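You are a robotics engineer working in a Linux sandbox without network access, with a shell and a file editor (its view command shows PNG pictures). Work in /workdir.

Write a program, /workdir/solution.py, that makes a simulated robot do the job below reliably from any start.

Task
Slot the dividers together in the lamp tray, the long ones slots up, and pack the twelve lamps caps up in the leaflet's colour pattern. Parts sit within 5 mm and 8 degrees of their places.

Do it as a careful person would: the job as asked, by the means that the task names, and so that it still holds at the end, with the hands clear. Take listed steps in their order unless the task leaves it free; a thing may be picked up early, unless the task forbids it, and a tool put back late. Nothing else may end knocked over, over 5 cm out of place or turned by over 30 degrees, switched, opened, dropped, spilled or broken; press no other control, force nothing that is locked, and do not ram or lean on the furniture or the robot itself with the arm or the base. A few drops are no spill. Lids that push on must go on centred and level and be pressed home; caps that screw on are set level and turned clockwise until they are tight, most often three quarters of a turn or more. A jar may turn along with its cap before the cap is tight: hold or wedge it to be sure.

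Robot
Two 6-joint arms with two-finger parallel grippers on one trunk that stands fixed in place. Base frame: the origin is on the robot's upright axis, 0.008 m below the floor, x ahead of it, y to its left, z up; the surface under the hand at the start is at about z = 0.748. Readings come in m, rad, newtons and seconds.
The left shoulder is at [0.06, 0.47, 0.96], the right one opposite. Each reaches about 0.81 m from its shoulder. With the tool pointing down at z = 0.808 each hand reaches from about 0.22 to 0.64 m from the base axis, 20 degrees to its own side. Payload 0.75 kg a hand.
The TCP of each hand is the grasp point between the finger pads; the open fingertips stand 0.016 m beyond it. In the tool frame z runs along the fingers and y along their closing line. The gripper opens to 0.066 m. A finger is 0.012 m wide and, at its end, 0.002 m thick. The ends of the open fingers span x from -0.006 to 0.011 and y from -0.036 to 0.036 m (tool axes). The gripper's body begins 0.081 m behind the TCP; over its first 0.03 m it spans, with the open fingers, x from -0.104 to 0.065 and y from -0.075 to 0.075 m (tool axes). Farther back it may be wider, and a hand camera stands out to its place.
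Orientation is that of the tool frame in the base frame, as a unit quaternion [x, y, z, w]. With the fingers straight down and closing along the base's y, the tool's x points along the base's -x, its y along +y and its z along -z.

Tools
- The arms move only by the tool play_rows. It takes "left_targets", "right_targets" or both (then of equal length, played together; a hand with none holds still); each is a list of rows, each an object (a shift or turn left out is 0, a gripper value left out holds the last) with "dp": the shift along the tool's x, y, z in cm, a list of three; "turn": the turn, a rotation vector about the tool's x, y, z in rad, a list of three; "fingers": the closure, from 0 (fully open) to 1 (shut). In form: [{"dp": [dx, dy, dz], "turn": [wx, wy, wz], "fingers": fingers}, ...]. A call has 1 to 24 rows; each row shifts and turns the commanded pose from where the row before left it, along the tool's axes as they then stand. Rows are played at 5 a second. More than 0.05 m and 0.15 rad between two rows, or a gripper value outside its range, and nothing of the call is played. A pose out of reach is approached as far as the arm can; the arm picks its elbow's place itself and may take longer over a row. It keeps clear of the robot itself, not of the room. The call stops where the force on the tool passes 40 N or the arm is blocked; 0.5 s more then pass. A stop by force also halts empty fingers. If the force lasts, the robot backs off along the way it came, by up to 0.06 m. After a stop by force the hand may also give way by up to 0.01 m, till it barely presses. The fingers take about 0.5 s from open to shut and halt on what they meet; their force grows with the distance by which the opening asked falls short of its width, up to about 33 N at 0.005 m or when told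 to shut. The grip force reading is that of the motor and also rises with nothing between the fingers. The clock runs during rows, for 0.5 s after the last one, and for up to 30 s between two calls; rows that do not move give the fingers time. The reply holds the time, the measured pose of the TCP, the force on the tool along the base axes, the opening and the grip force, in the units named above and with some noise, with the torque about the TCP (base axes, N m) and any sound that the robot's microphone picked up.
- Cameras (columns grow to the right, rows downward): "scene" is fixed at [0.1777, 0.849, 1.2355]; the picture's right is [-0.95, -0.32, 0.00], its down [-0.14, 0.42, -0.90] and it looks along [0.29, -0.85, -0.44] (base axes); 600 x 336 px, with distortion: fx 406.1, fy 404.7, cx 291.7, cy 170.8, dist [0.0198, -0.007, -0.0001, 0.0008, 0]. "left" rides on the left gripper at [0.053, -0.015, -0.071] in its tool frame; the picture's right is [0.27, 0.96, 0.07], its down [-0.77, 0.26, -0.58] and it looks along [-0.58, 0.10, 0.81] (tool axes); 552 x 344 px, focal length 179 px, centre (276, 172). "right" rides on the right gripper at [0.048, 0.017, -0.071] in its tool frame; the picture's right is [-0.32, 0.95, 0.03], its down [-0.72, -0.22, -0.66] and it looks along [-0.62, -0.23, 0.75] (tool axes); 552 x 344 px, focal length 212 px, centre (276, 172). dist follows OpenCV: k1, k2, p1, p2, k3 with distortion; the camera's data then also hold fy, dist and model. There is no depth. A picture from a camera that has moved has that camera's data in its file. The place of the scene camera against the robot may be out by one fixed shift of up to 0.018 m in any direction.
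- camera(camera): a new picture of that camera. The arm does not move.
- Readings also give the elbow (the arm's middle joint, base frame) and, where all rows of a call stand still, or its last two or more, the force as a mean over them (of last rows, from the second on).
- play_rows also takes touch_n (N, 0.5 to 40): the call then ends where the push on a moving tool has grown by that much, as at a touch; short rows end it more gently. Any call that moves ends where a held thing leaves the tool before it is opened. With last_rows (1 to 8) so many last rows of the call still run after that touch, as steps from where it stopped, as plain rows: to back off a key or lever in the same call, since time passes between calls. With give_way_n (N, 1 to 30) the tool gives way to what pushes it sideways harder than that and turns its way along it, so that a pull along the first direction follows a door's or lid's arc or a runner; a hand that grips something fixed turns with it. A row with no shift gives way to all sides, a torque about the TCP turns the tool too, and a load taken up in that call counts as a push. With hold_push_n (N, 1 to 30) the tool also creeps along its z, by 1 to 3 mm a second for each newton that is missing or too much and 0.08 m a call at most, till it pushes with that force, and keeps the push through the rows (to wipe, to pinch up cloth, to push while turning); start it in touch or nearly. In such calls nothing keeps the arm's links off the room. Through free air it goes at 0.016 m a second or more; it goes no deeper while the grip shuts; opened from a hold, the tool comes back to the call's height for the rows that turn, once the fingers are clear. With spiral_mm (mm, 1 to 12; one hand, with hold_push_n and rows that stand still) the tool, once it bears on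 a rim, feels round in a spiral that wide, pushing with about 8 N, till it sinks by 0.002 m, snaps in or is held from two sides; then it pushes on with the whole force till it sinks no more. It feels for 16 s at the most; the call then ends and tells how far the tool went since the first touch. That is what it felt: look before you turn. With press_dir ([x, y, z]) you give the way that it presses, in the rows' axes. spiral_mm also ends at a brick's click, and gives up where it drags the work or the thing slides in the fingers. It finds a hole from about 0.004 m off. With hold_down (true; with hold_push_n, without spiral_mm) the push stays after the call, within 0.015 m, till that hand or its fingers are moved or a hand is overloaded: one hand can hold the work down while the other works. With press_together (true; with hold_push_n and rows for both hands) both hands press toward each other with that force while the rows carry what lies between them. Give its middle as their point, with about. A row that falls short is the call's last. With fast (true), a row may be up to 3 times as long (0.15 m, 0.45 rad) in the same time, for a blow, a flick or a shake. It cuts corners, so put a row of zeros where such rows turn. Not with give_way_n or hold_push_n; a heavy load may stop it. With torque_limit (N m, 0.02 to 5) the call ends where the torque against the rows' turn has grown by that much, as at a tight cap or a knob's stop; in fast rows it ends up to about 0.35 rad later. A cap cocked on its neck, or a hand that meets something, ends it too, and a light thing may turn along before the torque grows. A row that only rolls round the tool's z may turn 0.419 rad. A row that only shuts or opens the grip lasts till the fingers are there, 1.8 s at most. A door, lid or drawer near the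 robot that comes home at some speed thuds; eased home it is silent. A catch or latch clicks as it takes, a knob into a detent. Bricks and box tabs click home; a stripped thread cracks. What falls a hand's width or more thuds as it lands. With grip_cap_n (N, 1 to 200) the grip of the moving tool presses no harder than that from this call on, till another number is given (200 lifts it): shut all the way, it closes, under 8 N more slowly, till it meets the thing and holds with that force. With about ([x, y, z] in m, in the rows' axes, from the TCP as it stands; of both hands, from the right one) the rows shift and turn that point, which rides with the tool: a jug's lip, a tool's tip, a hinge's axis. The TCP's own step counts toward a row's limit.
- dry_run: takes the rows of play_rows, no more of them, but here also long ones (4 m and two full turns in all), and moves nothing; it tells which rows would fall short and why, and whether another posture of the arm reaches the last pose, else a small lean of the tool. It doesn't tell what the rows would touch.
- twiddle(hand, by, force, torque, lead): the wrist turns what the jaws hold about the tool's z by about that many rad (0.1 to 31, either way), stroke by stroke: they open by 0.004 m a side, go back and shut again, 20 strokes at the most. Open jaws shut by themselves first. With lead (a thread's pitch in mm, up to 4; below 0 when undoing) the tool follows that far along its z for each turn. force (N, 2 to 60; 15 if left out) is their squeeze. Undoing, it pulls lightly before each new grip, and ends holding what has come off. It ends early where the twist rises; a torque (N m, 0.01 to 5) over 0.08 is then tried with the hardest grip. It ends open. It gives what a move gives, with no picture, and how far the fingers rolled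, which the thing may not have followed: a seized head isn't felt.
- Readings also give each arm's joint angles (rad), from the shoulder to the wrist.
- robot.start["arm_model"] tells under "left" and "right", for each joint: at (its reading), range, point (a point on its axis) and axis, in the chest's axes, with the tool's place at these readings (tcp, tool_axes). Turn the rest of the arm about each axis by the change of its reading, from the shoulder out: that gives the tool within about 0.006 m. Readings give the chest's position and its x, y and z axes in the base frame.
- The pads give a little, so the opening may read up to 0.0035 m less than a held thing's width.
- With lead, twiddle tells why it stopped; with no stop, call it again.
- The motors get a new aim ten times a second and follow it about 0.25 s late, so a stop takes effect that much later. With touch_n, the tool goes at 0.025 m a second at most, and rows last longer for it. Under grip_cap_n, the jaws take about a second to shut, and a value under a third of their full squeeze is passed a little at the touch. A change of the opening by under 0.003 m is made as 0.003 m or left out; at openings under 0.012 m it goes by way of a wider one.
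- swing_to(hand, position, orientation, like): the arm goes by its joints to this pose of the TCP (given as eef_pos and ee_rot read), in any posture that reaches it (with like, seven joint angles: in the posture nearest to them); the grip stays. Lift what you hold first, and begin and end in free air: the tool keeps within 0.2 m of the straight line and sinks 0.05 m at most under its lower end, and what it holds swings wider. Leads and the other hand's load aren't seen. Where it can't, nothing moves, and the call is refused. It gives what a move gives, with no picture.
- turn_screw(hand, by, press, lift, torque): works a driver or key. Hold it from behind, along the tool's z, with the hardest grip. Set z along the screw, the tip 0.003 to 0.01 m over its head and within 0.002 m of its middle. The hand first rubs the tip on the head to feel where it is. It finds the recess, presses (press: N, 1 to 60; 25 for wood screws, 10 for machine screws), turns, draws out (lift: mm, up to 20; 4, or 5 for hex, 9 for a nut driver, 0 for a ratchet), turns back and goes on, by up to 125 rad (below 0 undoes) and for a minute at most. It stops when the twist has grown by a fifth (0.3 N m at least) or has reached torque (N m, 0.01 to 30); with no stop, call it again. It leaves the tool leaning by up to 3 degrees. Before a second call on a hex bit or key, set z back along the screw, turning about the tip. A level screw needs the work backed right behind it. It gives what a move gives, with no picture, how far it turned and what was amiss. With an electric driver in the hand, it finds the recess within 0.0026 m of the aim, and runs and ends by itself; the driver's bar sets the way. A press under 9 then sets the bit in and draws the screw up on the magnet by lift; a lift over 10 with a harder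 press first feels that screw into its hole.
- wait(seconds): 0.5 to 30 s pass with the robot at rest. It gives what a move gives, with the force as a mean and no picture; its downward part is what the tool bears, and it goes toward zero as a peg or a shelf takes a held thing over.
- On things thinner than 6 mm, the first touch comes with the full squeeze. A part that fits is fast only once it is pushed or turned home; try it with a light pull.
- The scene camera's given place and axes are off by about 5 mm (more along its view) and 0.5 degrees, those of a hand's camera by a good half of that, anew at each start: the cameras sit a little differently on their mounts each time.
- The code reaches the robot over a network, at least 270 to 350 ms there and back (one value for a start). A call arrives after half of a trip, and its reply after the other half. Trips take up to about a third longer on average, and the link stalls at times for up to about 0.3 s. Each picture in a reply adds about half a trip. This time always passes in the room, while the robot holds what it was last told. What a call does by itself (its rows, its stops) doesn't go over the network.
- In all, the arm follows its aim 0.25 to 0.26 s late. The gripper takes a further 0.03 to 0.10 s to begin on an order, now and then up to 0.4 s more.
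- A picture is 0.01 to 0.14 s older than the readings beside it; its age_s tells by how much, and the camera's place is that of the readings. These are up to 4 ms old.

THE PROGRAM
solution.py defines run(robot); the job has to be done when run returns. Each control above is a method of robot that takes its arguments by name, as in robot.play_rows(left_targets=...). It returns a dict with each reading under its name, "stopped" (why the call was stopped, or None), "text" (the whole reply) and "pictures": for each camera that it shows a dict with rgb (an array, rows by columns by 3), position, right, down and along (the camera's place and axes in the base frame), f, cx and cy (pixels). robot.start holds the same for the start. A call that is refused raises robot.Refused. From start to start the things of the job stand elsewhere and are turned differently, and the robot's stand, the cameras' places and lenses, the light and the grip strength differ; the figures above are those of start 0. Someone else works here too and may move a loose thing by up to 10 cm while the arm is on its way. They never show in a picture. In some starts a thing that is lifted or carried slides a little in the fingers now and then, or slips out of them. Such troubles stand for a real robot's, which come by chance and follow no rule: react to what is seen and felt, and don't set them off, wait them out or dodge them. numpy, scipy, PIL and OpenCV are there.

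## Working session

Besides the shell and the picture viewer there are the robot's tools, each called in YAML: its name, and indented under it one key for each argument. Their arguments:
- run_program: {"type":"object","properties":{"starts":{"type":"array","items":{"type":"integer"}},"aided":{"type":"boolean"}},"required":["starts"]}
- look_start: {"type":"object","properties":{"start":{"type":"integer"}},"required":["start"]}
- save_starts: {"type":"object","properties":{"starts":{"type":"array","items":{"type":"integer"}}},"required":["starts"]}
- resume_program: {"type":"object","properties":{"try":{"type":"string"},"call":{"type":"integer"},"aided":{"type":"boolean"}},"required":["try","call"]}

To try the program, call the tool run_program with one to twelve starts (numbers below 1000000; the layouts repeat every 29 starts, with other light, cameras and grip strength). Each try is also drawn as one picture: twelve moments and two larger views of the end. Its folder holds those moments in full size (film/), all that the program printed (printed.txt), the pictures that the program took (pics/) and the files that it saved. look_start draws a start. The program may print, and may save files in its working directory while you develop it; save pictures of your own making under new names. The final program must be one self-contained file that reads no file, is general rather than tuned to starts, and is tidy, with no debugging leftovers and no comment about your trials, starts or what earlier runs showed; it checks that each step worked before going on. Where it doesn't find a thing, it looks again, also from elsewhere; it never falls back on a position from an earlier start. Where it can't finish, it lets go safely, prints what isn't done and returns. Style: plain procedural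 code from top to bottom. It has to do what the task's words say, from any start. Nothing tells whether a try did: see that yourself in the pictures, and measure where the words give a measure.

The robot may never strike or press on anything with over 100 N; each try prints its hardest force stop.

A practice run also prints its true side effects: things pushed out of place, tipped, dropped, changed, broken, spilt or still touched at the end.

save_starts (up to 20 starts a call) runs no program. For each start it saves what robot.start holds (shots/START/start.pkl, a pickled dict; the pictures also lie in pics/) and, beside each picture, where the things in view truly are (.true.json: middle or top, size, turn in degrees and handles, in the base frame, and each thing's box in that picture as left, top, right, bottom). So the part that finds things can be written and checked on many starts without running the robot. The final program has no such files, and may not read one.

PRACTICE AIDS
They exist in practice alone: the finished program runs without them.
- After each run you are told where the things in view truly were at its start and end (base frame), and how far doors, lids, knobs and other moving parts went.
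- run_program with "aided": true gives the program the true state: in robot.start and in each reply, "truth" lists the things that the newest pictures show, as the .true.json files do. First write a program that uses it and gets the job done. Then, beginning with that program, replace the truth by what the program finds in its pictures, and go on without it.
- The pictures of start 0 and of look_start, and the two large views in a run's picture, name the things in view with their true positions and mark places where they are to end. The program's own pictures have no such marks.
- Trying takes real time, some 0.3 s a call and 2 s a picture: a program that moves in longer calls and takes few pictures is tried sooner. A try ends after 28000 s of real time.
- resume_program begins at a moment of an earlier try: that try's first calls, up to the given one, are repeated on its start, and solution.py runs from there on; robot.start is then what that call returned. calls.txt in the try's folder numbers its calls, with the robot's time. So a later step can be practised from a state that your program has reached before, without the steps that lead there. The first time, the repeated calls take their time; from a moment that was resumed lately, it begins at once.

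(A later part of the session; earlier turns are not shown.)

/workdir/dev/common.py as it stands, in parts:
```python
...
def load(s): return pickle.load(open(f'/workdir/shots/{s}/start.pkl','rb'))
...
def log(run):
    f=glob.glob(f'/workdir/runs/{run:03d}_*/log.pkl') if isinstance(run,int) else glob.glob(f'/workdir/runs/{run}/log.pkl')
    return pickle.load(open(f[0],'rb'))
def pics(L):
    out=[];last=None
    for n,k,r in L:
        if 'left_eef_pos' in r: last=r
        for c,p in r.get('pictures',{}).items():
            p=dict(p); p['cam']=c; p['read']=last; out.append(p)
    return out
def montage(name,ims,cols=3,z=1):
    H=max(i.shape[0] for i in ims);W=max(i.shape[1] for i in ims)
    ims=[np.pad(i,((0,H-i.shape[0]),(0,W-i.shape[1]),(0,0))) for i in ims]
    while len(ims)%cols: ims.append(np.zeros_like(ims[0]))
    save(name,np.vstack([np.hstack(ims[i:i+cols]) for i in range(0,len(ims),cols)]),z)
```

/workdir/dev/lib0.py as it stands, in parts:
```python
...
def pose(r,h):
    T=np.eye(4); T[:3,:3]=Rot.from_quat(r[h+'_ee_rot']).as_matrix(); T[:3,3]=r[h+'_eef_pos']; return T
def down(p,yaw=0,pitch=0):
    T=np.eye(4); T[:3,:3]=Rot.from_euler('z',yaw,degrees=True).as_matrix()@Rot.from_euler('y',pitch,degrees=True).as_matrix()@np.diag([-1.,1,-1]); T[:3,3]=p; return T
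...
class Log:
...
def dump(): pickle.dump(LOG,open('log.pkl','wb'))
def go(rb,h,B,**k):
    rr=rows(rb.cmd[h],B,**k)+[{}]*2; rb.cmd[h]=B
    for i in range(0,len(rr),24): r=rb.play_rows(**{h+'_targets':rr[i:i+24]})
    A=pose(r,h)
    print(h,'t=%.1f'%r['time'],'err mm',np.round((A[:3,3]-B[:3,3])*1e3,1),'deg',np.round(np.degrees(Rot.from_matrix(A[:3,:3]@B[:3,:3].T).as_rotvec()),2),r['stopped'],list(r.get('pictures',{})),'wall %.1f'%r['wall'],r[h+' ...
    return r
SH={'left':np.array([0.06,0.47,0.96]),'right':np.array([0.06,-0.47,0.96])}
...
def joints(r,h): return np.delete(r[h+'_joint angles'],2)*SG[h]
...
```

run_program:
  starts: [0]
  aided: true

```text
start 0: the program ran to its end; ended at 393 s after 217 calls; force stops 0; side effects: none; picture: runs/006_start0/film.png
truly, at the start (base frame, m): lamp tray middle [0.475, 0.081, 0.772], turned -92.0 degrees; long divider middle [0.314, 0.318, 0.78], turned -82.0 degrees; long divider middle [0.354, 0.324, 0.78], turned -82.0 degrees; short divider middle [0.325, -0.256, 0.78], turned 92.0 degrees; short divider middle [0.365, -0.254, 0.78], turned 92.0 degrees; short divider middle [0.405, -0.253, 0.78], turned 92.0 degrees; red lamp middle [0.422, 0.329, 0.798], turned -31.0 degrees; yellow lamp middle [0.523, 0.323, 0.798], turned -179.0 degrees; blue lamp middle [0.637, 0.072, 0.798], turned 124.0 degrees; red lamp middle [0.53, -0.407, 0.798], turned 63.0 degrees; yellow lamp middle [0.352, 0.034, 0.798], turned -160.0 degrees; blue lamp middle [0.61, 0.004, 0.798], turned 115.0 degrees; red lamp middle [0.594, 0.286, 0.798], turned 84.0 degrees; yellow lamp middle [0.553, -0.243, 0.798], turned 14.0 degrees; blue lamp middle [0.421, -0.136, 0.798], turned 76.0 degrees; red lamp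 middle [0.599, -0.068, 0.798], turned 136.0 degrees
truly, at the end (base frame, m): lamp tray middle [0.475, 0.081, 0.772], turned -92.0 degrees; long divider middle [0.314, 0.318, 0.78], turned -82.0 degrees; long divider middle [0.354, 0.324, 0.78], turned -82.0 degrees; short divider middle [0.325, -0.256, 0.78], turned 92.0 degrees; short divider middle [0.365, -0.254, 0.78], turned 92.0 degrees; short divider middle [0.405, -0.253, 0.78], turned 92.0 degrees; red lamp middle [0.422, 0.329, 0.798], turned -31.0 degrees; yellow lamp middle [0.523, 0.323, 0.798], turned -179.0 degrees; blue lamp middle [0.637, 0.072, 0.798], turned 124.0 degrees; yellow lamp middle [0.352, 0.034, 0.798], turned -160.0 degrees; blue lamp middle [0.61, 0.004, 0.798], turned 115.0 degrees; red lamp middle [0.594, 0.286, 0.798], turned 84.0 degrees; yellow lamp middle [0.553, -0.243, 0.798], turned 14.0 degrees; blue lamp middle [0.421, -0.136, 0.798], turned 76.0 degrees; red lamp middle [0.599, -0.068, 0.798], turned 136.0 degrees; yellow lamp middle [0.47, 0.459, 0.798], turned -115.0 degrees
24.  20. -24.  17.  24.  26.] [-16.2, 15.4, -5.1] 
0.004 25.7 q-qc [ 0.1 -1.7 -6.7 -6.4  4.1  0.7] q-q0 [ 28.  26. -33.  23.  32.  29.] [-12.5, 11.0, -2.1] 
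0.004 26.8 q-qc [ 0.4 -6.7 -0.7 -7.5 -0.9  0.8] q-q0 [ 33.  26. -33.  24.  32.  33.] [-9.1, 8.5, -1.2] 
-0.004 27.8 q-qc [ 4.5 -3.6 -2.8 -3.4  4.9  4.9] q-q0 [ 33.  26. -33.  24.  36.  33.] [-13.9, 14.2, -4.0] 
-0.004 28.9 q-qc [  3.9   3.2 -12.7   0.5  14.9   4.4] q-q0 [ 28.  27. -35.  24.  38.  29.] [-6.9, 7.6, 0.4] 
-0.004 29.9 q-qc [  3.6   5.5 -11.2   4.3   6.7   1.9] q-q0 [ 24.  26. -31.  23.  27.  24.] [8.0, -6.7, 4.9] 
-0.004 31.1 q-qc [  1.4  10.1 -15.4   1.1  11.8   0.2] q-q0 [ 17.  26. -31.  17.  27.  17.] [-1.4, 0.3, 1.1] 
-0.004 32.1 q-qc [  4.7  13.6 -14.5   0.8  10.1   3.7] q-q0 [ 17.  26. -26.  12.  22.  17.] [10.8, -8.1, 4.4] 
-0.004 33.2 q-qc [  1.4  16.5 -15.3   4.7  12.1   0.4] q-q0 [ 10.  26. -24.  12.  22.  10.] [10.8, -10.0, 3.0] 
-0.004 34.2 q-qc [  1.8  21.3 -14.3   4.3  11.7   3.2] q-q0 [  7.  26. -17.   7.  15.   8.] [13.5, -12.2, 3.0] 
-0.004 35.3 q-qc [ 1.9 24.8 -5.4 -0.3  3.2  1.9] q-q0 [ 1. 24. -5. -2.  3.  3.] [15.8, -15.1, 2.2] 
-0.004 36.3 q-qc [ 2.5 27.8 -4.6  2.3  2.   2.7] q-q0 [ 0. 24. -0. -3. -2.  0.] [16.8, -17.0, 2.1] 
-0.004 37.4 q-qc [ 2.7 32.1 -8.2  4.8  3.8  3. ] q-q0 [-6. 24. -0. -3. -4. -6.] [8.8, -6.9, -1.8] 
wait 39.2 q-qc [ 2.7 32.1 -8.2  4.8  3.8  3. ] q-q0 [-6. 24. -0. -3. -4. -6.] [8.4, -7.8, -0.7] 
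wait 45.1 q-qc [ 2.7 32.1 -8.2  4.8  3.8  3. ] q-q0 [-6. 24. -0. -3. -4. -6.] [7.4, -7.5, -0.6] 
0.05 47.5 q-qc [-2.3  1.2 -5.2 -3.   2.5 -2.2] q-q0 [19. 22. 33. 19. 24. 21.] [6.3, -7.0, 4.4] 
wait 49.3 q-qc [-2.9  1.1 -1.9 -0.2  2.1 -3.1] q-q0 [19. 22. 37. 21. 24. 21.] [7.0, -7.3, 4.3] 
-0.05 51.6 q-qc [ 3.  29.8  7.1  4.6  4.9  5.4] q-q0 [-6. 24. 12. -3. -1. -2.] [0.0, 1.5, -5.9] 
wait 53.4 q-qc [ 3.1 30.4  5.9  4.5  5.7  3.4] q-q0 [-6. 24. 12. -3. -1. -2.] [-1.0, 1.5, -5.6] 
0.05 55.7 q-qc [ -2.5   1.1 -14.6  -3.1   0.8  -2.3] q-q0 [21. 24. 25. 17. 24. 21.] [3.6, -4.0, 4.3] 
wait 57.5 q-qc [ -2.1   2.2 -15.1  -3.1   3.   -1.9] q-q0 [21. 24. 26. 17. 24. 22.] [3.3, -3.1, 3.7] 
-0.05 59.8 q-qc [ 3.2 31.6  2.   4.5  8.3  3.6] q-q0 [-6. 24. 11. -3.  1. -2.] [-1.4, 2.5, -5.7] 
wait 61.6 q-qc [ 2.5 30.4  2.   4.6  6.6  2.9] q-q0 [-6. 24.  9. -3.  1. -4.] [-1.8, 2.8, -6.0] 
left t=222.3 err mm [ 2.5 -1.9 -0.1] deg [-0.11  0.23 -0.23] None [] wall 2.0 [11.2, -3.8, 1.8]
right t=392.5 err mm [ 1.6  1.6 -1.3] deg [0.8  0.46 0.  ] None [] wall 1.9 [11.4, 5.0, 1.0]
```

```bash
cd /workdir; head -15 runs/006_start0/printed.txt; cd dev;  python3 -c "
from common import *; from lib0 import *
np.set_printoptions(suppress=True,linewidth=200)
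L=log(6); prev=None;n0=0
for n,k,r in L[36:]:
    if 'qc' in r:
        h,q=r['qc']
        if prev is not None and n0<24: print(h,np.round(q-prev,2),np.round((joints(r,h)-q)*1e3),np.round(q[1],2)); n0+=1
        prev=q
P=pics(L)[3:]; montage('a.png',[P[i]['rgb'] for i in (0,1,2,50,51,52)],3)
"
```

```text
right t=2.9 err mm [ 3.3  0.9 -1.6] deg [ 0.57  0.34 -0.11] None [] wall 1.3 [12.3, 5.0, 1.2]
go 5.0 q-qc [ -1.5 -16.5  14.4  -0.1  10.6   0.5] q-q0 [ -2. -16.  14.  -0.  10.   0.] [-12.8, 13.1, -3.2] 
wait 6.3 q-qc [ -1.2 -12.    9.6  -0.1   8.    0.8] q-q0 [  0. -11.  11.  -0.   8.   1.] [-13.1, 11.2, -2.4] 
wait 7.7 q-qc [ -1.2 -12.    9.6  -0.1   8.    0.8] q-q0 [  0. -11.  11.  -0.   8.   1.] [-12.2, 11.7, -1.5] 
wait 9.5 q-qc [ -1.2 -12.    9.6  -0.1   8.    0.8] q-q0 [  0. -11.  11.  -0.   8.   1.] [-12.9, 11.5, -1.3] 
wait 12.4 q-qc [ -1.2 -12.    9.4  -0.1   8.3   0.8] q-q0 [  0. -11.  11.  -0.   8.   1.] [-12.4, 11.4, -1.7] 
wait 18.2 q-qc [ -1.2 -12.    9.4  -0.1   8.3   0.8] q-q0 [  0. -11.   9.  -0.   8.   1.] [-12.0, 11.8, -1.5] 
0.004 19.3 q-qc [ -0.7 -10.2   8.4  -4.1   6.3   1.3] q-q0 [ 3. -8.  7. -2.  8.  7.] [-14.4, 13.8, -3.7] 
0.004 20.4 q-qc [ -3.5 -10.7   8.6  -2.4  -0.3   0.1] q-q0 [ 5. -2.  2.  5.  8.  8.] [-15.4, 14.6, -3.6] 
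0.004 21.5 q-qc [-2.4 -5.4  1.4 -2.1 -0.8  0.8] q-q0 [ 10.   6. -10.   9.  13.  14.] [-16.3, 14.5, -4.8] 
0.004 22.6 q-qc [-0.5 -5.8  1.8 -3.2 -2.1  2.5] q-q0 [ 15.  12. -16.  12.  17.  19.] [-12.4, 11.8, -2.4] 
0.004 23.6 q-qc [ 0.1 -8.3  5.6 -5.7 -3.2  3. ] q-q0 [ 19.  13. -16.  14.  18.  22.] [-17.0, 14.9, -4.7] 
0.004 24.6 q-qc [ 0.4 -3.7 -0.6 -6.8 -0.1  1.2] q-q0 [ 24.  20. -24.  17.  24.  26.] [-16.2, 15.4, -5.1] 
0.004 25.7 q-qc [ 0.1 -1.7 -6.7 -6.4  4.1  0.7] q-q0 [ 28.  26. -33.  23.  32.  29.] [-12.5, 11.0, -2.1] 
0.004 26.8 q-qc [ 0.4 -6.7 -0.7 -7.5 -0.9  0.8] q-q0 [ 33.  26. -33.  24.  32.  33.] [-9.1, 8.5, -1.2] 
left [ 0.02 -0.48  0.51  0.   -0.53 -0.69] [ 1. 15. -5. -2.  2.  1.] -0.27
left [ 0.01  0.25  0.16 -0.   -0.38  1.24] [  2. -12.  -4.  -7.   3.   3.] -0.01
left [ 0.04  0.02 -0.01  0.   -0.02 -0.52] [ -5. -12.   4.  12.   2. -13.] 0.0
left [ 0.2   0.21 -0.77 -0.    1.    1.15] [-4. -8.  8. -5.  1. -5.] 0.22
left [-0.29  0.11 -0.15  0.    0.2  -1.72] [ 2. -9.  6.  0.  0.  2.] 0.33
left [ 0.01 -0.09  0.33  0.   -0.46  0.68] [-5. 23. -3.  3.  2. -8.] 0.24
left [ 0.   -0.25  0.19  0.   -0.25 -0.32] [  3.  29. -14.  -7.   7.   8.] -0.01
left [-0.04  0.09 -0.07 -0.    0.21 -0.49] [ 4. -9.  5.  2.  1.  5.] 0.07
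left [ 0.21  0.38 -0.55 -0.    0.05  2.83] [-2. -5.  6.  2. -1. -0.] 0.46
left [ 0.01 -0.4   0.79  0.   -0.28 -0.01] [ -6.  21.  -7.  10.   5. -16.] 0.05
left [-0.12  0.18 -0.53 -0.    0.51 -1.4 ] [ 4. -6. -1.  2.  4.  1.] 0.24
left [-0.06  0.54 -0.81  0.    0.54 -0.87] [  3.   6. -23.  -0.  16.   8.] 0.78
left [-0.09 -0.26  0.29 -0.   -0.12  0.26] [  4.  47. -36.   3.  24.  -5.] 0.52
left [ 0.15 -0.18  0.41 -0.   -0.56 -0.05] [ -4.  36. -19.  -2.  13.   1.] 0.34
left [ 0.05  0.3  -0.52 -0.    0.45  1.04] [-1. -6.  8.  0. -2. -4.] 0.64
left [-0.02 -0.42  0.77 -0.   -0.62 -1.28] [ 1. 25. -3. -2.  5. -1.] 0.22
left [ 0.    0.4  -0.78  0.    0.64 -0.31] [-4. -6.  5. -2. -4.  0.] 0.61
left [-0.16 -0.47  0.77  0.   -0.6   0.45] [ 1. 28. -7.  5.  3. -2.] 0.15
left [ 0.25 -0.05  0.3  -0.   -0.29  0.78] [ -6.  29. -20.   5.  13.  -7.] 0.1
left [-0.01  0.31 -0.65  0.    0.32  1.41] [-0. -9. 10.  2. -2. -7.] 0.41
left [-0.18 -0.19  0.2  -0.    0.24 -2.15] [-1. 25. -9.  7.  7. -4.] 0.22
left [ 0.22 -0.18  0.29 -0.   -0.34  1.71] [-3. 25. -9.  5.  6. -5.] 0.04
left [-0.    0.36 -0.53 -0.    0.57  0.03] [-3. -5.  4.  3.  2. -4.] 0.4
left [ 0.07 -0.33  0.66 -0.   -0.79 -0.29] [-1. 23. -6. -3.  6.  2.] 0.07
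```

View /workdir/view/a.png

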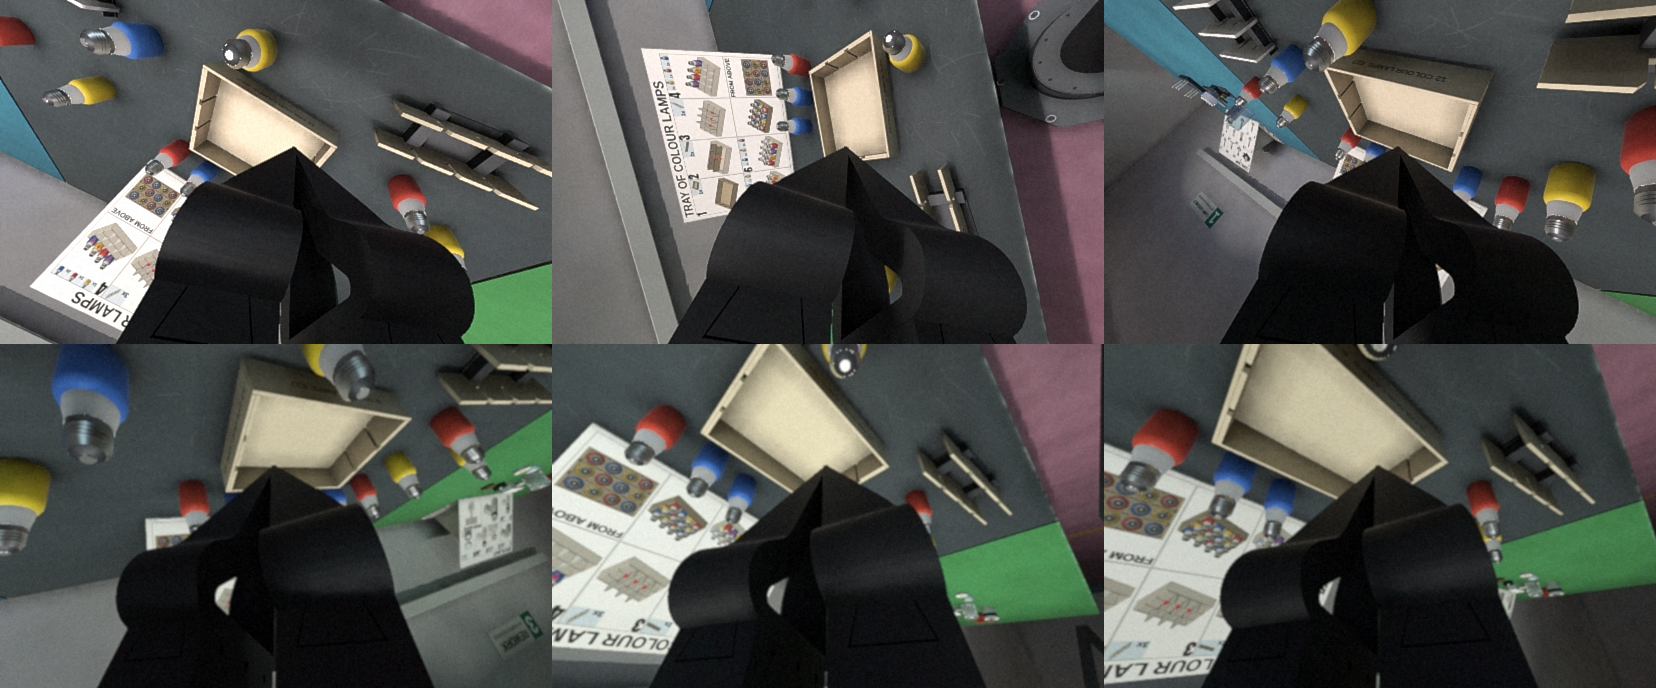

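```bash
cd /workdir/dev;  python3 -c "
from common import *; from lib0 import *
np.set_printoptions(suppress=True,linewidth=200,precision=4)
for h in SH:
    A=[]
    for s in range(29):
        d=load(s); p=d['pictures'][h]; m=d['arm_model'][h]; R=np.array(m['tool_axes']).T; t=np.array(d[h+'_eef_pos'])
        A.append(np.r_[R.T@(p['position']-t),R.T@p['right'],R.T@p['along'],p['f'],t, np.linalg.norm(np.diff(np.array(m['point']+[m['tcp']])[[1,3,5,7]],axis=0),axis=1),m['point'][1],d['chest position']])
    A=np.array(A); print(h); print(A.min(0)); print(A.max(0))
montage('a.png',[load(s)['pictures'][h]['rgb'] for s in (2,3,7,9,13,19,21,28) for h in SH],4,0.85)
"
```

```text
left
[  0.0458  -0.0191  -0.0736   0.1546   0.9452  -0.0919  -0.6474   0.0777   0.7512 179.       0.2733   0.0123   0.9627   0.3058   0.3      0.1997   0.06     0.47     0.      -0.0002  -0.0002   0.9598]
[  0.0548  -0.0077  -0.0677   0.3125   0.9877   0.1157  -0.5076   0.224    0.8501 224.8      0.4537   0.3645   1.087    0.3059   0.3001   0.1998   0.06     0.47     0.       0.0002   0.0001   0.9601]
right
[  0.0464   0.0073  -0.0739  -0.3436   0.9384  -0.0968  -0.6408  -0.2282   0.7503 183.8      0.2614  -0.7162   0.965    0.3058   0.2999   0.1997   0.06    -0.47     0.      -0.0002  -0.0002   0.9598]
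[  0.0578   0.0184  -0.068   -0.167    0.986    0.109   -0.4922  -0.0792   0.8502 225.       0.4999  -0.0208   1.0889   0.3059   0.3001   0.1998   0.06    -0.47     0.       0.0002   0.0001   0.9601]
```

View /workdir/view/a.png

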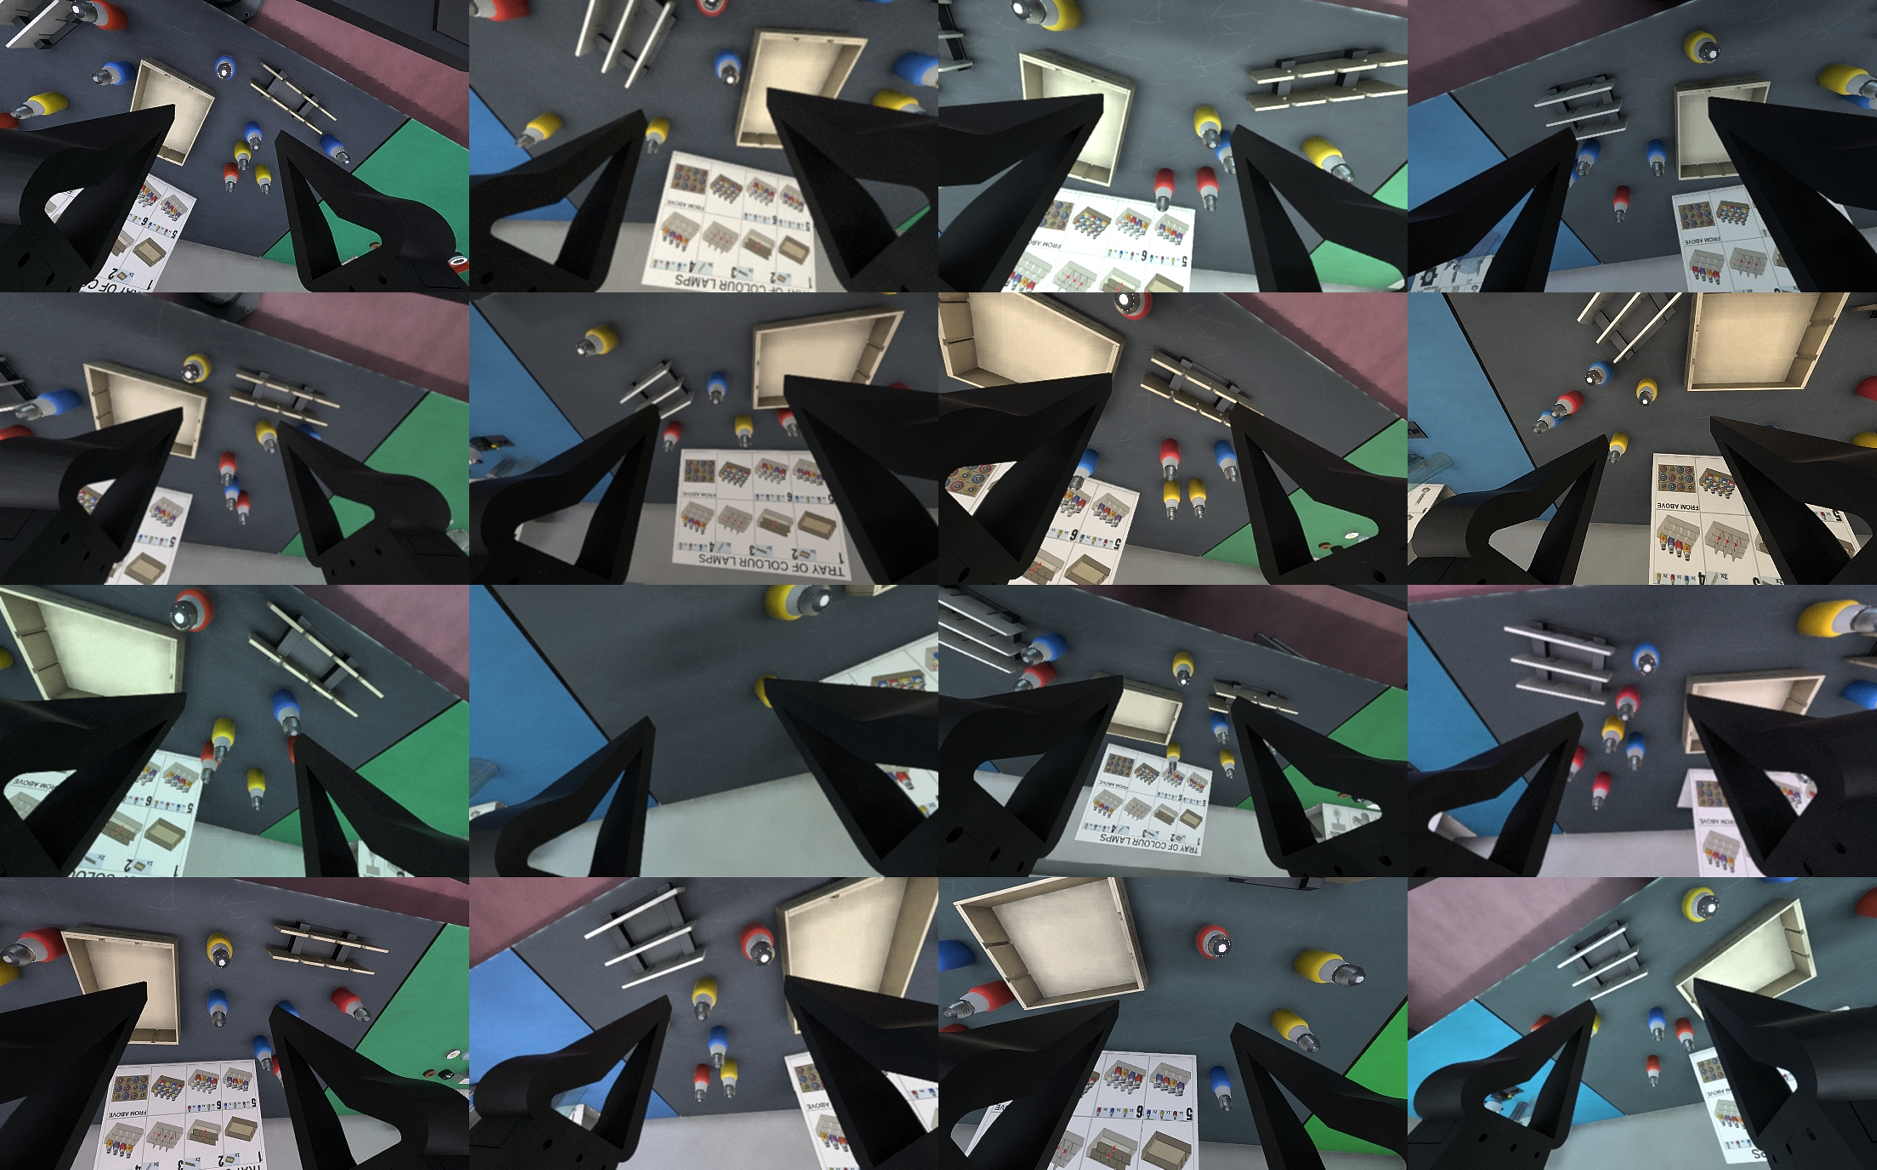

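```bash
cd /workdir; cat dev/lib0.py > solution.py; cat >> solution.py <<'E'
def run(robot):
    rb=Log(robot); np.set_printoptions(suppress=True,linewidth=200)
    try:
        go(rb,'right',down([0.3,-0.4,1.0]))
        for h in ('left','right'):
            go(rb,h,down([0.5,0.12*np.sign(SH[h][1]),1.15],0,-50))
            for f in (0,0.2,0.4,0.6,0.8,0.9,1.0):
                r=rb.play_rows(**{h+'_targets':[{'fingers':f}]*2}); print(f,r[h+'_opening'],r[h+'_finger_force']); rb.camera(camera=h)
            go(rb,h,down([0.3,0.4*np.sign(SH[h][1]),1.0]))
        go(rb,'left',down([0.3,0.15,1.1],-80,-70))
        for f in (1.0,0.0):
          for yaw in (-60,-30,0,30,60,90,120,150):
            go(rb,'right',down([0.36,-0.07,1.0],yaw),fingers=f); rb.camera(camera='left')
    finally:
        dump()
E
```

```text
(no output)
```

run_program:
  starts: [0]
  aided: true

```text
start 0: the program ran to its end; ended at 85 s after 66 calls; force stops 0; side effects: none; picture: runs/007_start0/film.png
truly, at the start (base frame, m): lamp tray middle [0.475, 0.081, 0.772], turned -92.0 degrees; long divider middle [0.314, 0.318, 0.78], turned -82.0 degrees; long divider middle [0.354, 0.324, 0.78], turned -82.0 degrees; short divider middle [0.325, -0.256, 0.78], turned 92.0 degrees; short divider middle [0.365, -0.254, 0.78], turned 92.0 degrees; short divider middle [0.405, -0.253, 0.78], turned 92.0 degrees; red lamp middle [0.422, 0.329, 0.798], turned -31.0 degrees; yellow lamp middle [0.523, 0.323, 0.798], turned -179.0 degrees; blue lamp middle [0.637, 0.072, 0.798], turned 124.0 degrees; red lamp middle [0.53, -0.407, 0.798], turned 63.0 degrees; yellow lamp middle [0.352, 0.034, 0.798], turned -160.0 degrees; blue lamp middle [0.61, 0.004, 0.798], turned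 115.0 degrees; red lamp middle [0.594, 0.286, 0.798], turned 84.0 degrees; yellow lamp middle [0.553, -0.243, 0.798], turned 14.0 degrees; blue lamp middle [0.421, -0.136, 0.798], turned 76.0 degrees; red lamp middle [0.599, -0.068, 0.798], turned 136.0 degrees
truly, at the end (base frame, m): lamp tray middle [0.475, 0.081, 0.772], turned -92.0 degrees; long divider middle [0.314, 0.318, 0.78], turned -82.0 degrees; long divider middle [0.354, 0.324, 0.78], turned -82.0 degrees; short divider middle [0.325, -0.256, 0.78], turned 92.0 degrees; short divider middle [0.365, -0.254, 0.78], turned 92.0 degrees; short divider middle [0.405, -0.253, 0.78], turned 92.0 degrees; red lamp middle [0.422, 0.329, 0.798], turned -31.0 degrees; yellow lamp middle [0.523, 0.323, 0.798], turned -179.0 degrees; blue lamp middle [0.637, 0.072, 0.798], turned 124.0 degrees; red lamp middle [0.53, -0.407, 0.798], turned 63.0 degrees; yellow lamp middle [0.352, 0.034, 0.798], turned -160.0 degrees; blue lamp middle [0.61, 0.004, 0.798], turned 115.0 degrees; red lamp middle [0.594, 0.286, 0.798], turned 84.0 degrees; yellow lamp middle [0.553, -0.243, 0.798], turned 14.0 degrees; blue lamp middle [0.421, -0.136, 0.798], turned 76.0 degrees; red lamp middle [0.599, -0.068, 0.798], turned 136.0 degrees
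right t=2.9 err mm [ 3.3  0.9 -1.6] deg [ 0.57  0.34 -0.11] None [] wall 1.2 [12.3, 5.0, 1.2]
left t=5.6 err mm [-4.5  1.8  3. ] deg [0.1  0.31 0.05] None [] wall 1.1 [-10.4, 12.9, -7.9]
0 0.0659 0.0
0.2 0.0529 0.1
0.4 0.04 0.0
0.6 0.0259 0.1
0.8 0.013 0.1
0.9 0.0061 0.0
1.0 0.0 25.9
left t=22.2 err mm [ 2.8 -4.3 -1.1] deg [-0.46  0.23 -0.11] None [] wall 1.3 [11.4, -4.8, 1.6]
right t=25.4 err mm [ 2.7 -4.3  3.3] deg [0.62 0.2  0.29] None [] wall 1.6 [-11.3, -15.8, -11.0]
0 0.0659 0.1
0.2 0.0529 0.1
0.4 0.04 0.1
0.6 0.0259 0.1
0.8 0.013 0.1
0.9 0.0061 0.0
1.0 0.0 25.9
right t=42.2 err mm [ 2.8 -0.5 -2.9] deg [0.57 0.23 0.  ] None [] wall 1.5 [12.1, 4.9, 0.8]
left t=46.2 err mm [-1.4  4.7 -0.5] deg [-0.14 -0.4   0.47] None [] wall 1.8 [-10.0, 4.6, -2.8]
right t=49.3 err mm [-1.5 -0.4  6.2] deg [ 0.65 -0.24  0.41] None [] wall 1.2 [-12.4, -17.8, -7.9]
right t=52.1 err mm [-0.2 -0.6  5.6] deg [ 0.52 -0.26 -0.27] None [] wall 1.0 [-6.4, -8.5, -1.5]
right t=54.9 err mm [ 0.  -1.5  5. ] deg [ 0.23 -0.23 -0.11] None [] wall 1.0 [-12.8, -16.2, -6.5]
right t=57.7 err mm [-0.1 -0.8  5.7] deg [ 0.42 -0.24  0.02] None [] wall 1.0 [-11.3, -16.2, -5.9]
right t=60.5 err mm [-0.1 -0.4  5.9] deg [ 0.58 -0.32  0.  ] None [] wall 1.0 [-8.1, -9.2, -3.4]
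right t=63.3 err mm [ 0.1 -0.2  5.7] deg [ 0.49 -0.32 -0.16] None [] wall 1.0 [-8.9, -10.1, -2.9]
right t=66.0 err mm [0.3 0.5 4.6] deg [ 0.5  -0.29 -0.1 ] None [] wall 1.0 [-7.2, -9.8, -3.1]
right t=68.8 err mm [-0.6 -0.3  2.6] deg [ 0.33 -0.09 -0.13] None [] wall 1.0 [-5.0, -7.4, -3.1]
right t=72.6 err mm [-0.2 -0.3  4.1] deg [  0.34   0.09 -72.46] None [] wall 1.5 [1.5, 3.9, 4.4]
right t=74.2 err mm [-0.2 -0.3  4.1] deg [   0.32    0.19 -102.46] None [] wall 0.5 [2.2, 3.3, 4.6]
right t=75.8 err mm [-0.1 -0.2  3.9] deg [   0.29    0.29 -132.46] None [] wall 0.5 [4.7, 5.2, 5.7]
right t=77.5 err mm [-0.6  0.2  3.8] deg [   0.43    0.29 -162.35] None [] wall 0.5 [-2.4, -4.0, 0.4]
right t=79.1 err mm [-1.3  1.   3.5] deg [ -0.67  -0.19 167.9 ] None [] wall 0.6 [3.7, 3.3, 5.2]
right t=80.7 err mm [-1.3  1.   3.4] deg [ -0.52  -0.31 137.9 ] None [] wall 0.5 [1.2, 1.5, 3.2]
right t=82.3 err mm [-2.6  1.8  3.5] deg [ -0.38  -0.4  108.01] None [] wall 0.5 [3.5, 4.8, 4.5]
right t=84.0 err mm [-3.6  2.2  4. ] deg [-0.52 -0.5  78.16] None [] wall 0.5 [-0.3, -1.6, 1.5]
```

```bash
cd /workdir/dev;  python3 -c "
from common import *; from lib0 import *
P=pics(log(7))[3:]; montage('a.png',[P[i]['rgb'][:260,100:480] for i in (16,19,24,27,22,25)],3,1.6);  montage('b.png',[P[i]['rgb'] for i in (0,2,4,6)],2,1.5)
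"
```

```text
(no output)
```

View /workdir/view/a.png

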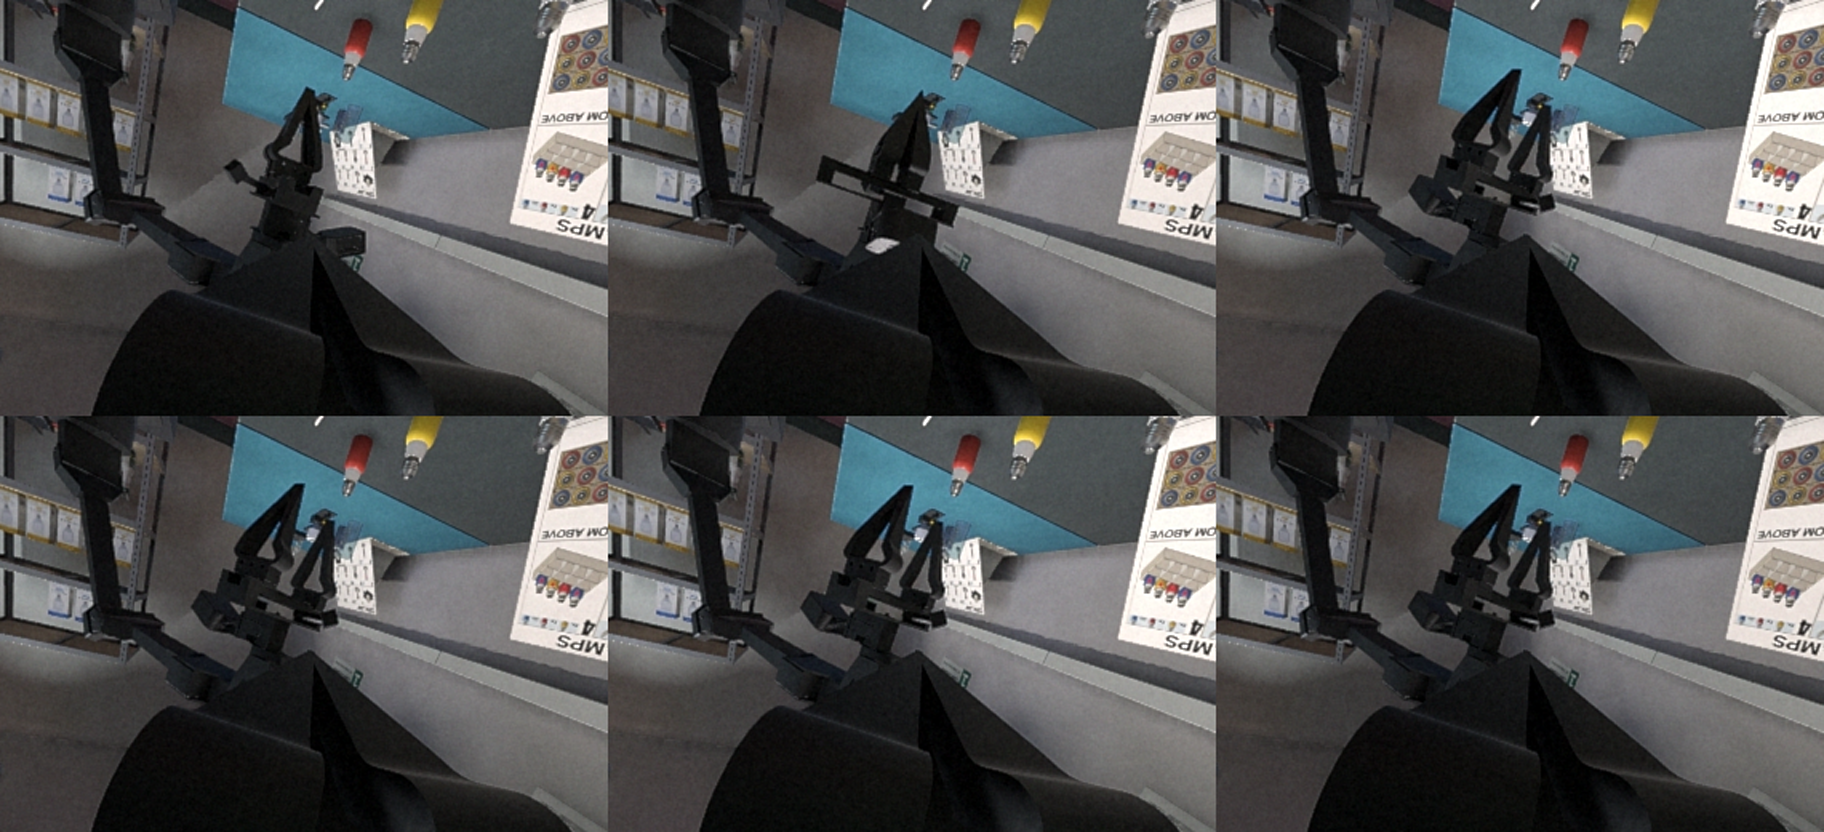

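View /workdir/view/b.png

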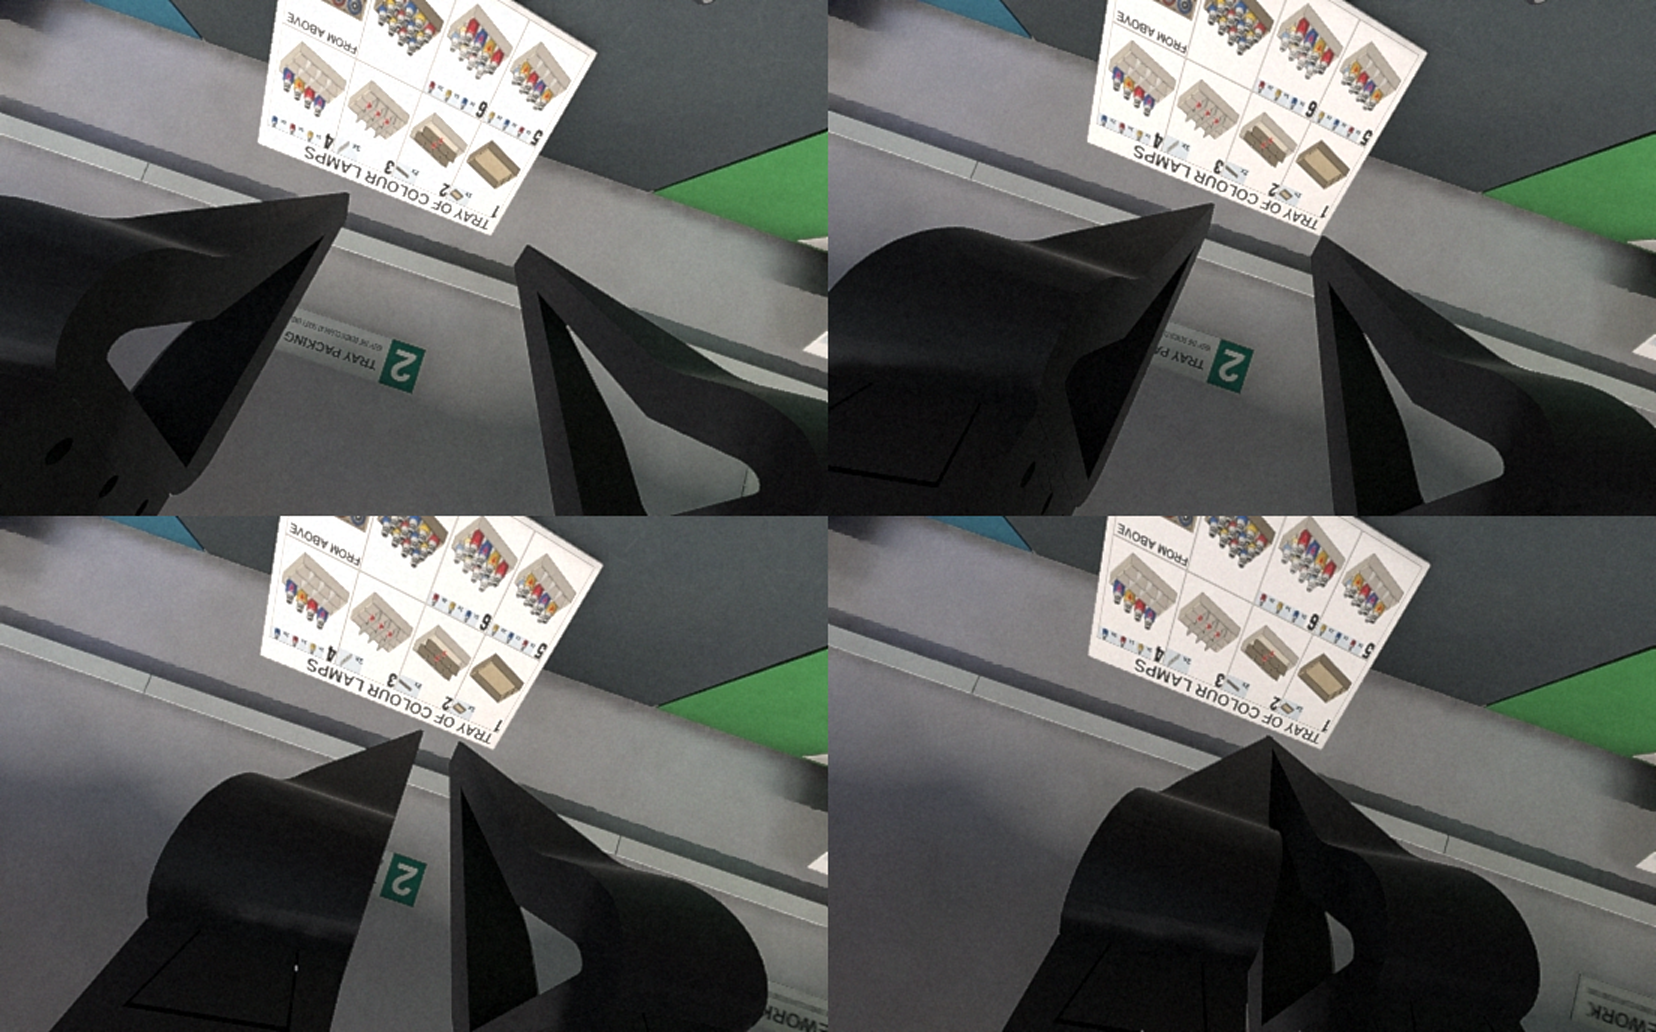

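```bash
cd /workdir/dev; cat > fing.py <<'E'
from common import *; from lib0 import *
np.set_printoptions(suppress=True,linewidth=200,precision=1)
def mount(d,h):
    p=d['pictures'][h]; m=d['arm_model'][h]; R=np.array(d['chest axes']).T@np.array(m['tool_axes']).T; t=np.array(d[h+'_eef_pos'])
    T=np.eye(4); T[:3,:3]=R.T@np.c_[p['right'],p['down'],p['along']]; T[:3,3]=R.T@(p['position']-t); return T
if __name__=='__main__':
    L=log(7); P=pics(L)[3:]; M=mount(L[0][2],'left'); f=179.
    def tri(obs,sg):
        A=0;b=0
        for o,(u,v) in obs:
            d=M[:3,:3]@[(u/1.5-276)/f,(v/1.5-172)/f,1]; d/=np.linalg.norm(d); c=M[:3,3]-[0,sg*o/2,0]
            Q=np.eye(3)-np.outer(d,d); A=A+Q; b=b+Q@c
        return np.linalg.solve(A,b)*1e3
    print(tri([(.0659,(348,192)),(.04,(385,203)),(.013,(421,214))],-1))
    print(tri([(.0659,(527,245)),(.04,(495,235)),(.013,(459,225))],1))
    print(tri([(.0659,(514,264)),(.04,(483,255)),(.013,(451,243))],1))
    print('root -x',tri([(.0659,(207,462)),(.04,(272,478))],-1))
    print('bulge',tri([(.013,(150,402)),(0,(233,415))],-1))
    print('bulge top',tri([(.04,(130,227)),(.013,(243,257)),(0,(312,272))],-1))
    print('inner knee',tri([(.0659,(662,422)),(.04,(590,410))],1))
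    # side view of the right hand, in its own x-z and y-z planes
    ims=[]
    for i,ax in ((16,0),(19,1)):
        p=P[i]; T=pose(p['read'],'right'); a,z=np.meshgrid(np.arange(-130,130,.4),np.arange(-200,50,.4))
        X=np.zeros(a.shape+(3,)); X[...,ax]=a; X[...,2]=z; X=X*1e-3@T[:3,:3].T+T[:3,3]-p['position']
        w=X@p['along']; im=cv2.remap(p['rgb'],np.float32(X@p['right']/w*f+275.5),np.float32(X@p['down']/w*f+171.5),cv2.INTER_CUBIC)
        im=((im/255.)**.6*255).astype(np.uint8); im[::50,::5]=(255,255,0); im[::5,25::50]=(255,255,0); im[500]=255; im[:,325]=255; ims.append(im)
    montage('a.png',ims,2)
E
python3 fing.py
```

```text
[10.6 -0.9 16.2]
[11.2  0.1 14.8]
[ 1.5  0.3 16.1]
root -x [-19.5  -5.8 -54.4]
bulge [ 25.3 -24.5 -61.1]
bulge top [ 30.1 -23.8 -46.9]
inner knee [ 18.6   0.7 -48.5]
```

View /workdir/view/a.png

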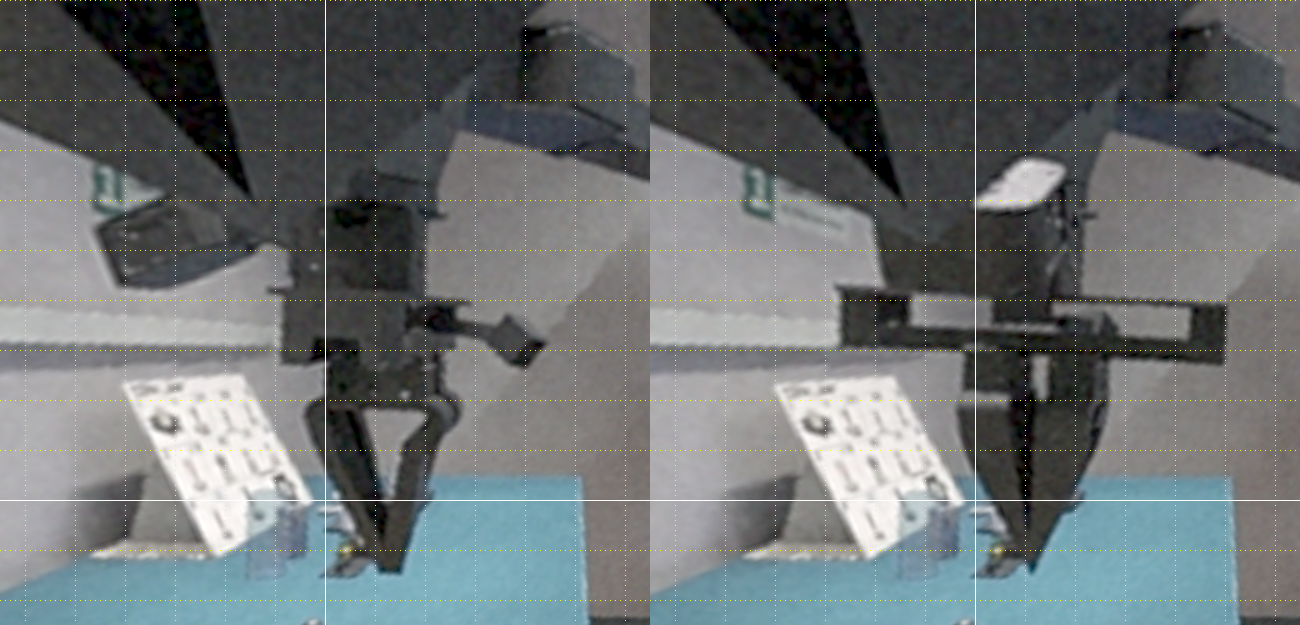

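```bash
cd /workdir/dev; cat > fing2.py <<'E'
from fing import *
from scipy.optimize import minimize
L=log(7); P=pics(L)[3:17]; D=[]
for p in P: D.append((p['rgb'],mount(L[0][2],p['cam']),p['f'],p['read'][p['cam']+'_opening'],4))
for s in range(1,29,2):
    d=load(s)
    for h in SH: D.append((d['pictures'][h]['rgb'],mount(d,h),d['pictures'][h]['f'],0.066,1))
F=np.array([[16,0,11,2],[-32,-17,21,23],[-44,-24,29,25],[-55,-26,31,26],[-63,-22,25,26],[-80,-22,25,26]],float)
def mask(F,M,f,o):
    m=np.zeros((344,552),np.uint8)
    for sg in (-1,1):
        S=np.array([[[x,sg*(o*500+y),z] for x in (a,b) for y in (0,t)] for z,a,b,t in F])*1e-3
        for i in range(len(F)-1):
            X=(S[i:i+2].reshape(-1,3)-M[:3,3])@M[:3,:3]; uv=X[:,:2]/np.maximum(X[:,2:],0.002)*f+[275.5,171.5]
            cv2.fillConvexPoly(m,cv2.convexHull(np.int32(np.round(uv))),1)
    return m
ims=[]
for i in (0,3,6,7,10,13,14,17,20):
    rgb,M,f,o,w=D[i]; m=mask(F,M,f,o); im=((rgb/255.)**.7*255).astype(np.uint8); im[cv2.morphologyEx(m,cv2.MORPH_GRADIENT,np.ones((2,2)))>0]=(255,0,0); ims.append(im[70:])
montage('a.png',ims,3)
E
python3 fing2.py
```

```text
(no output)
```

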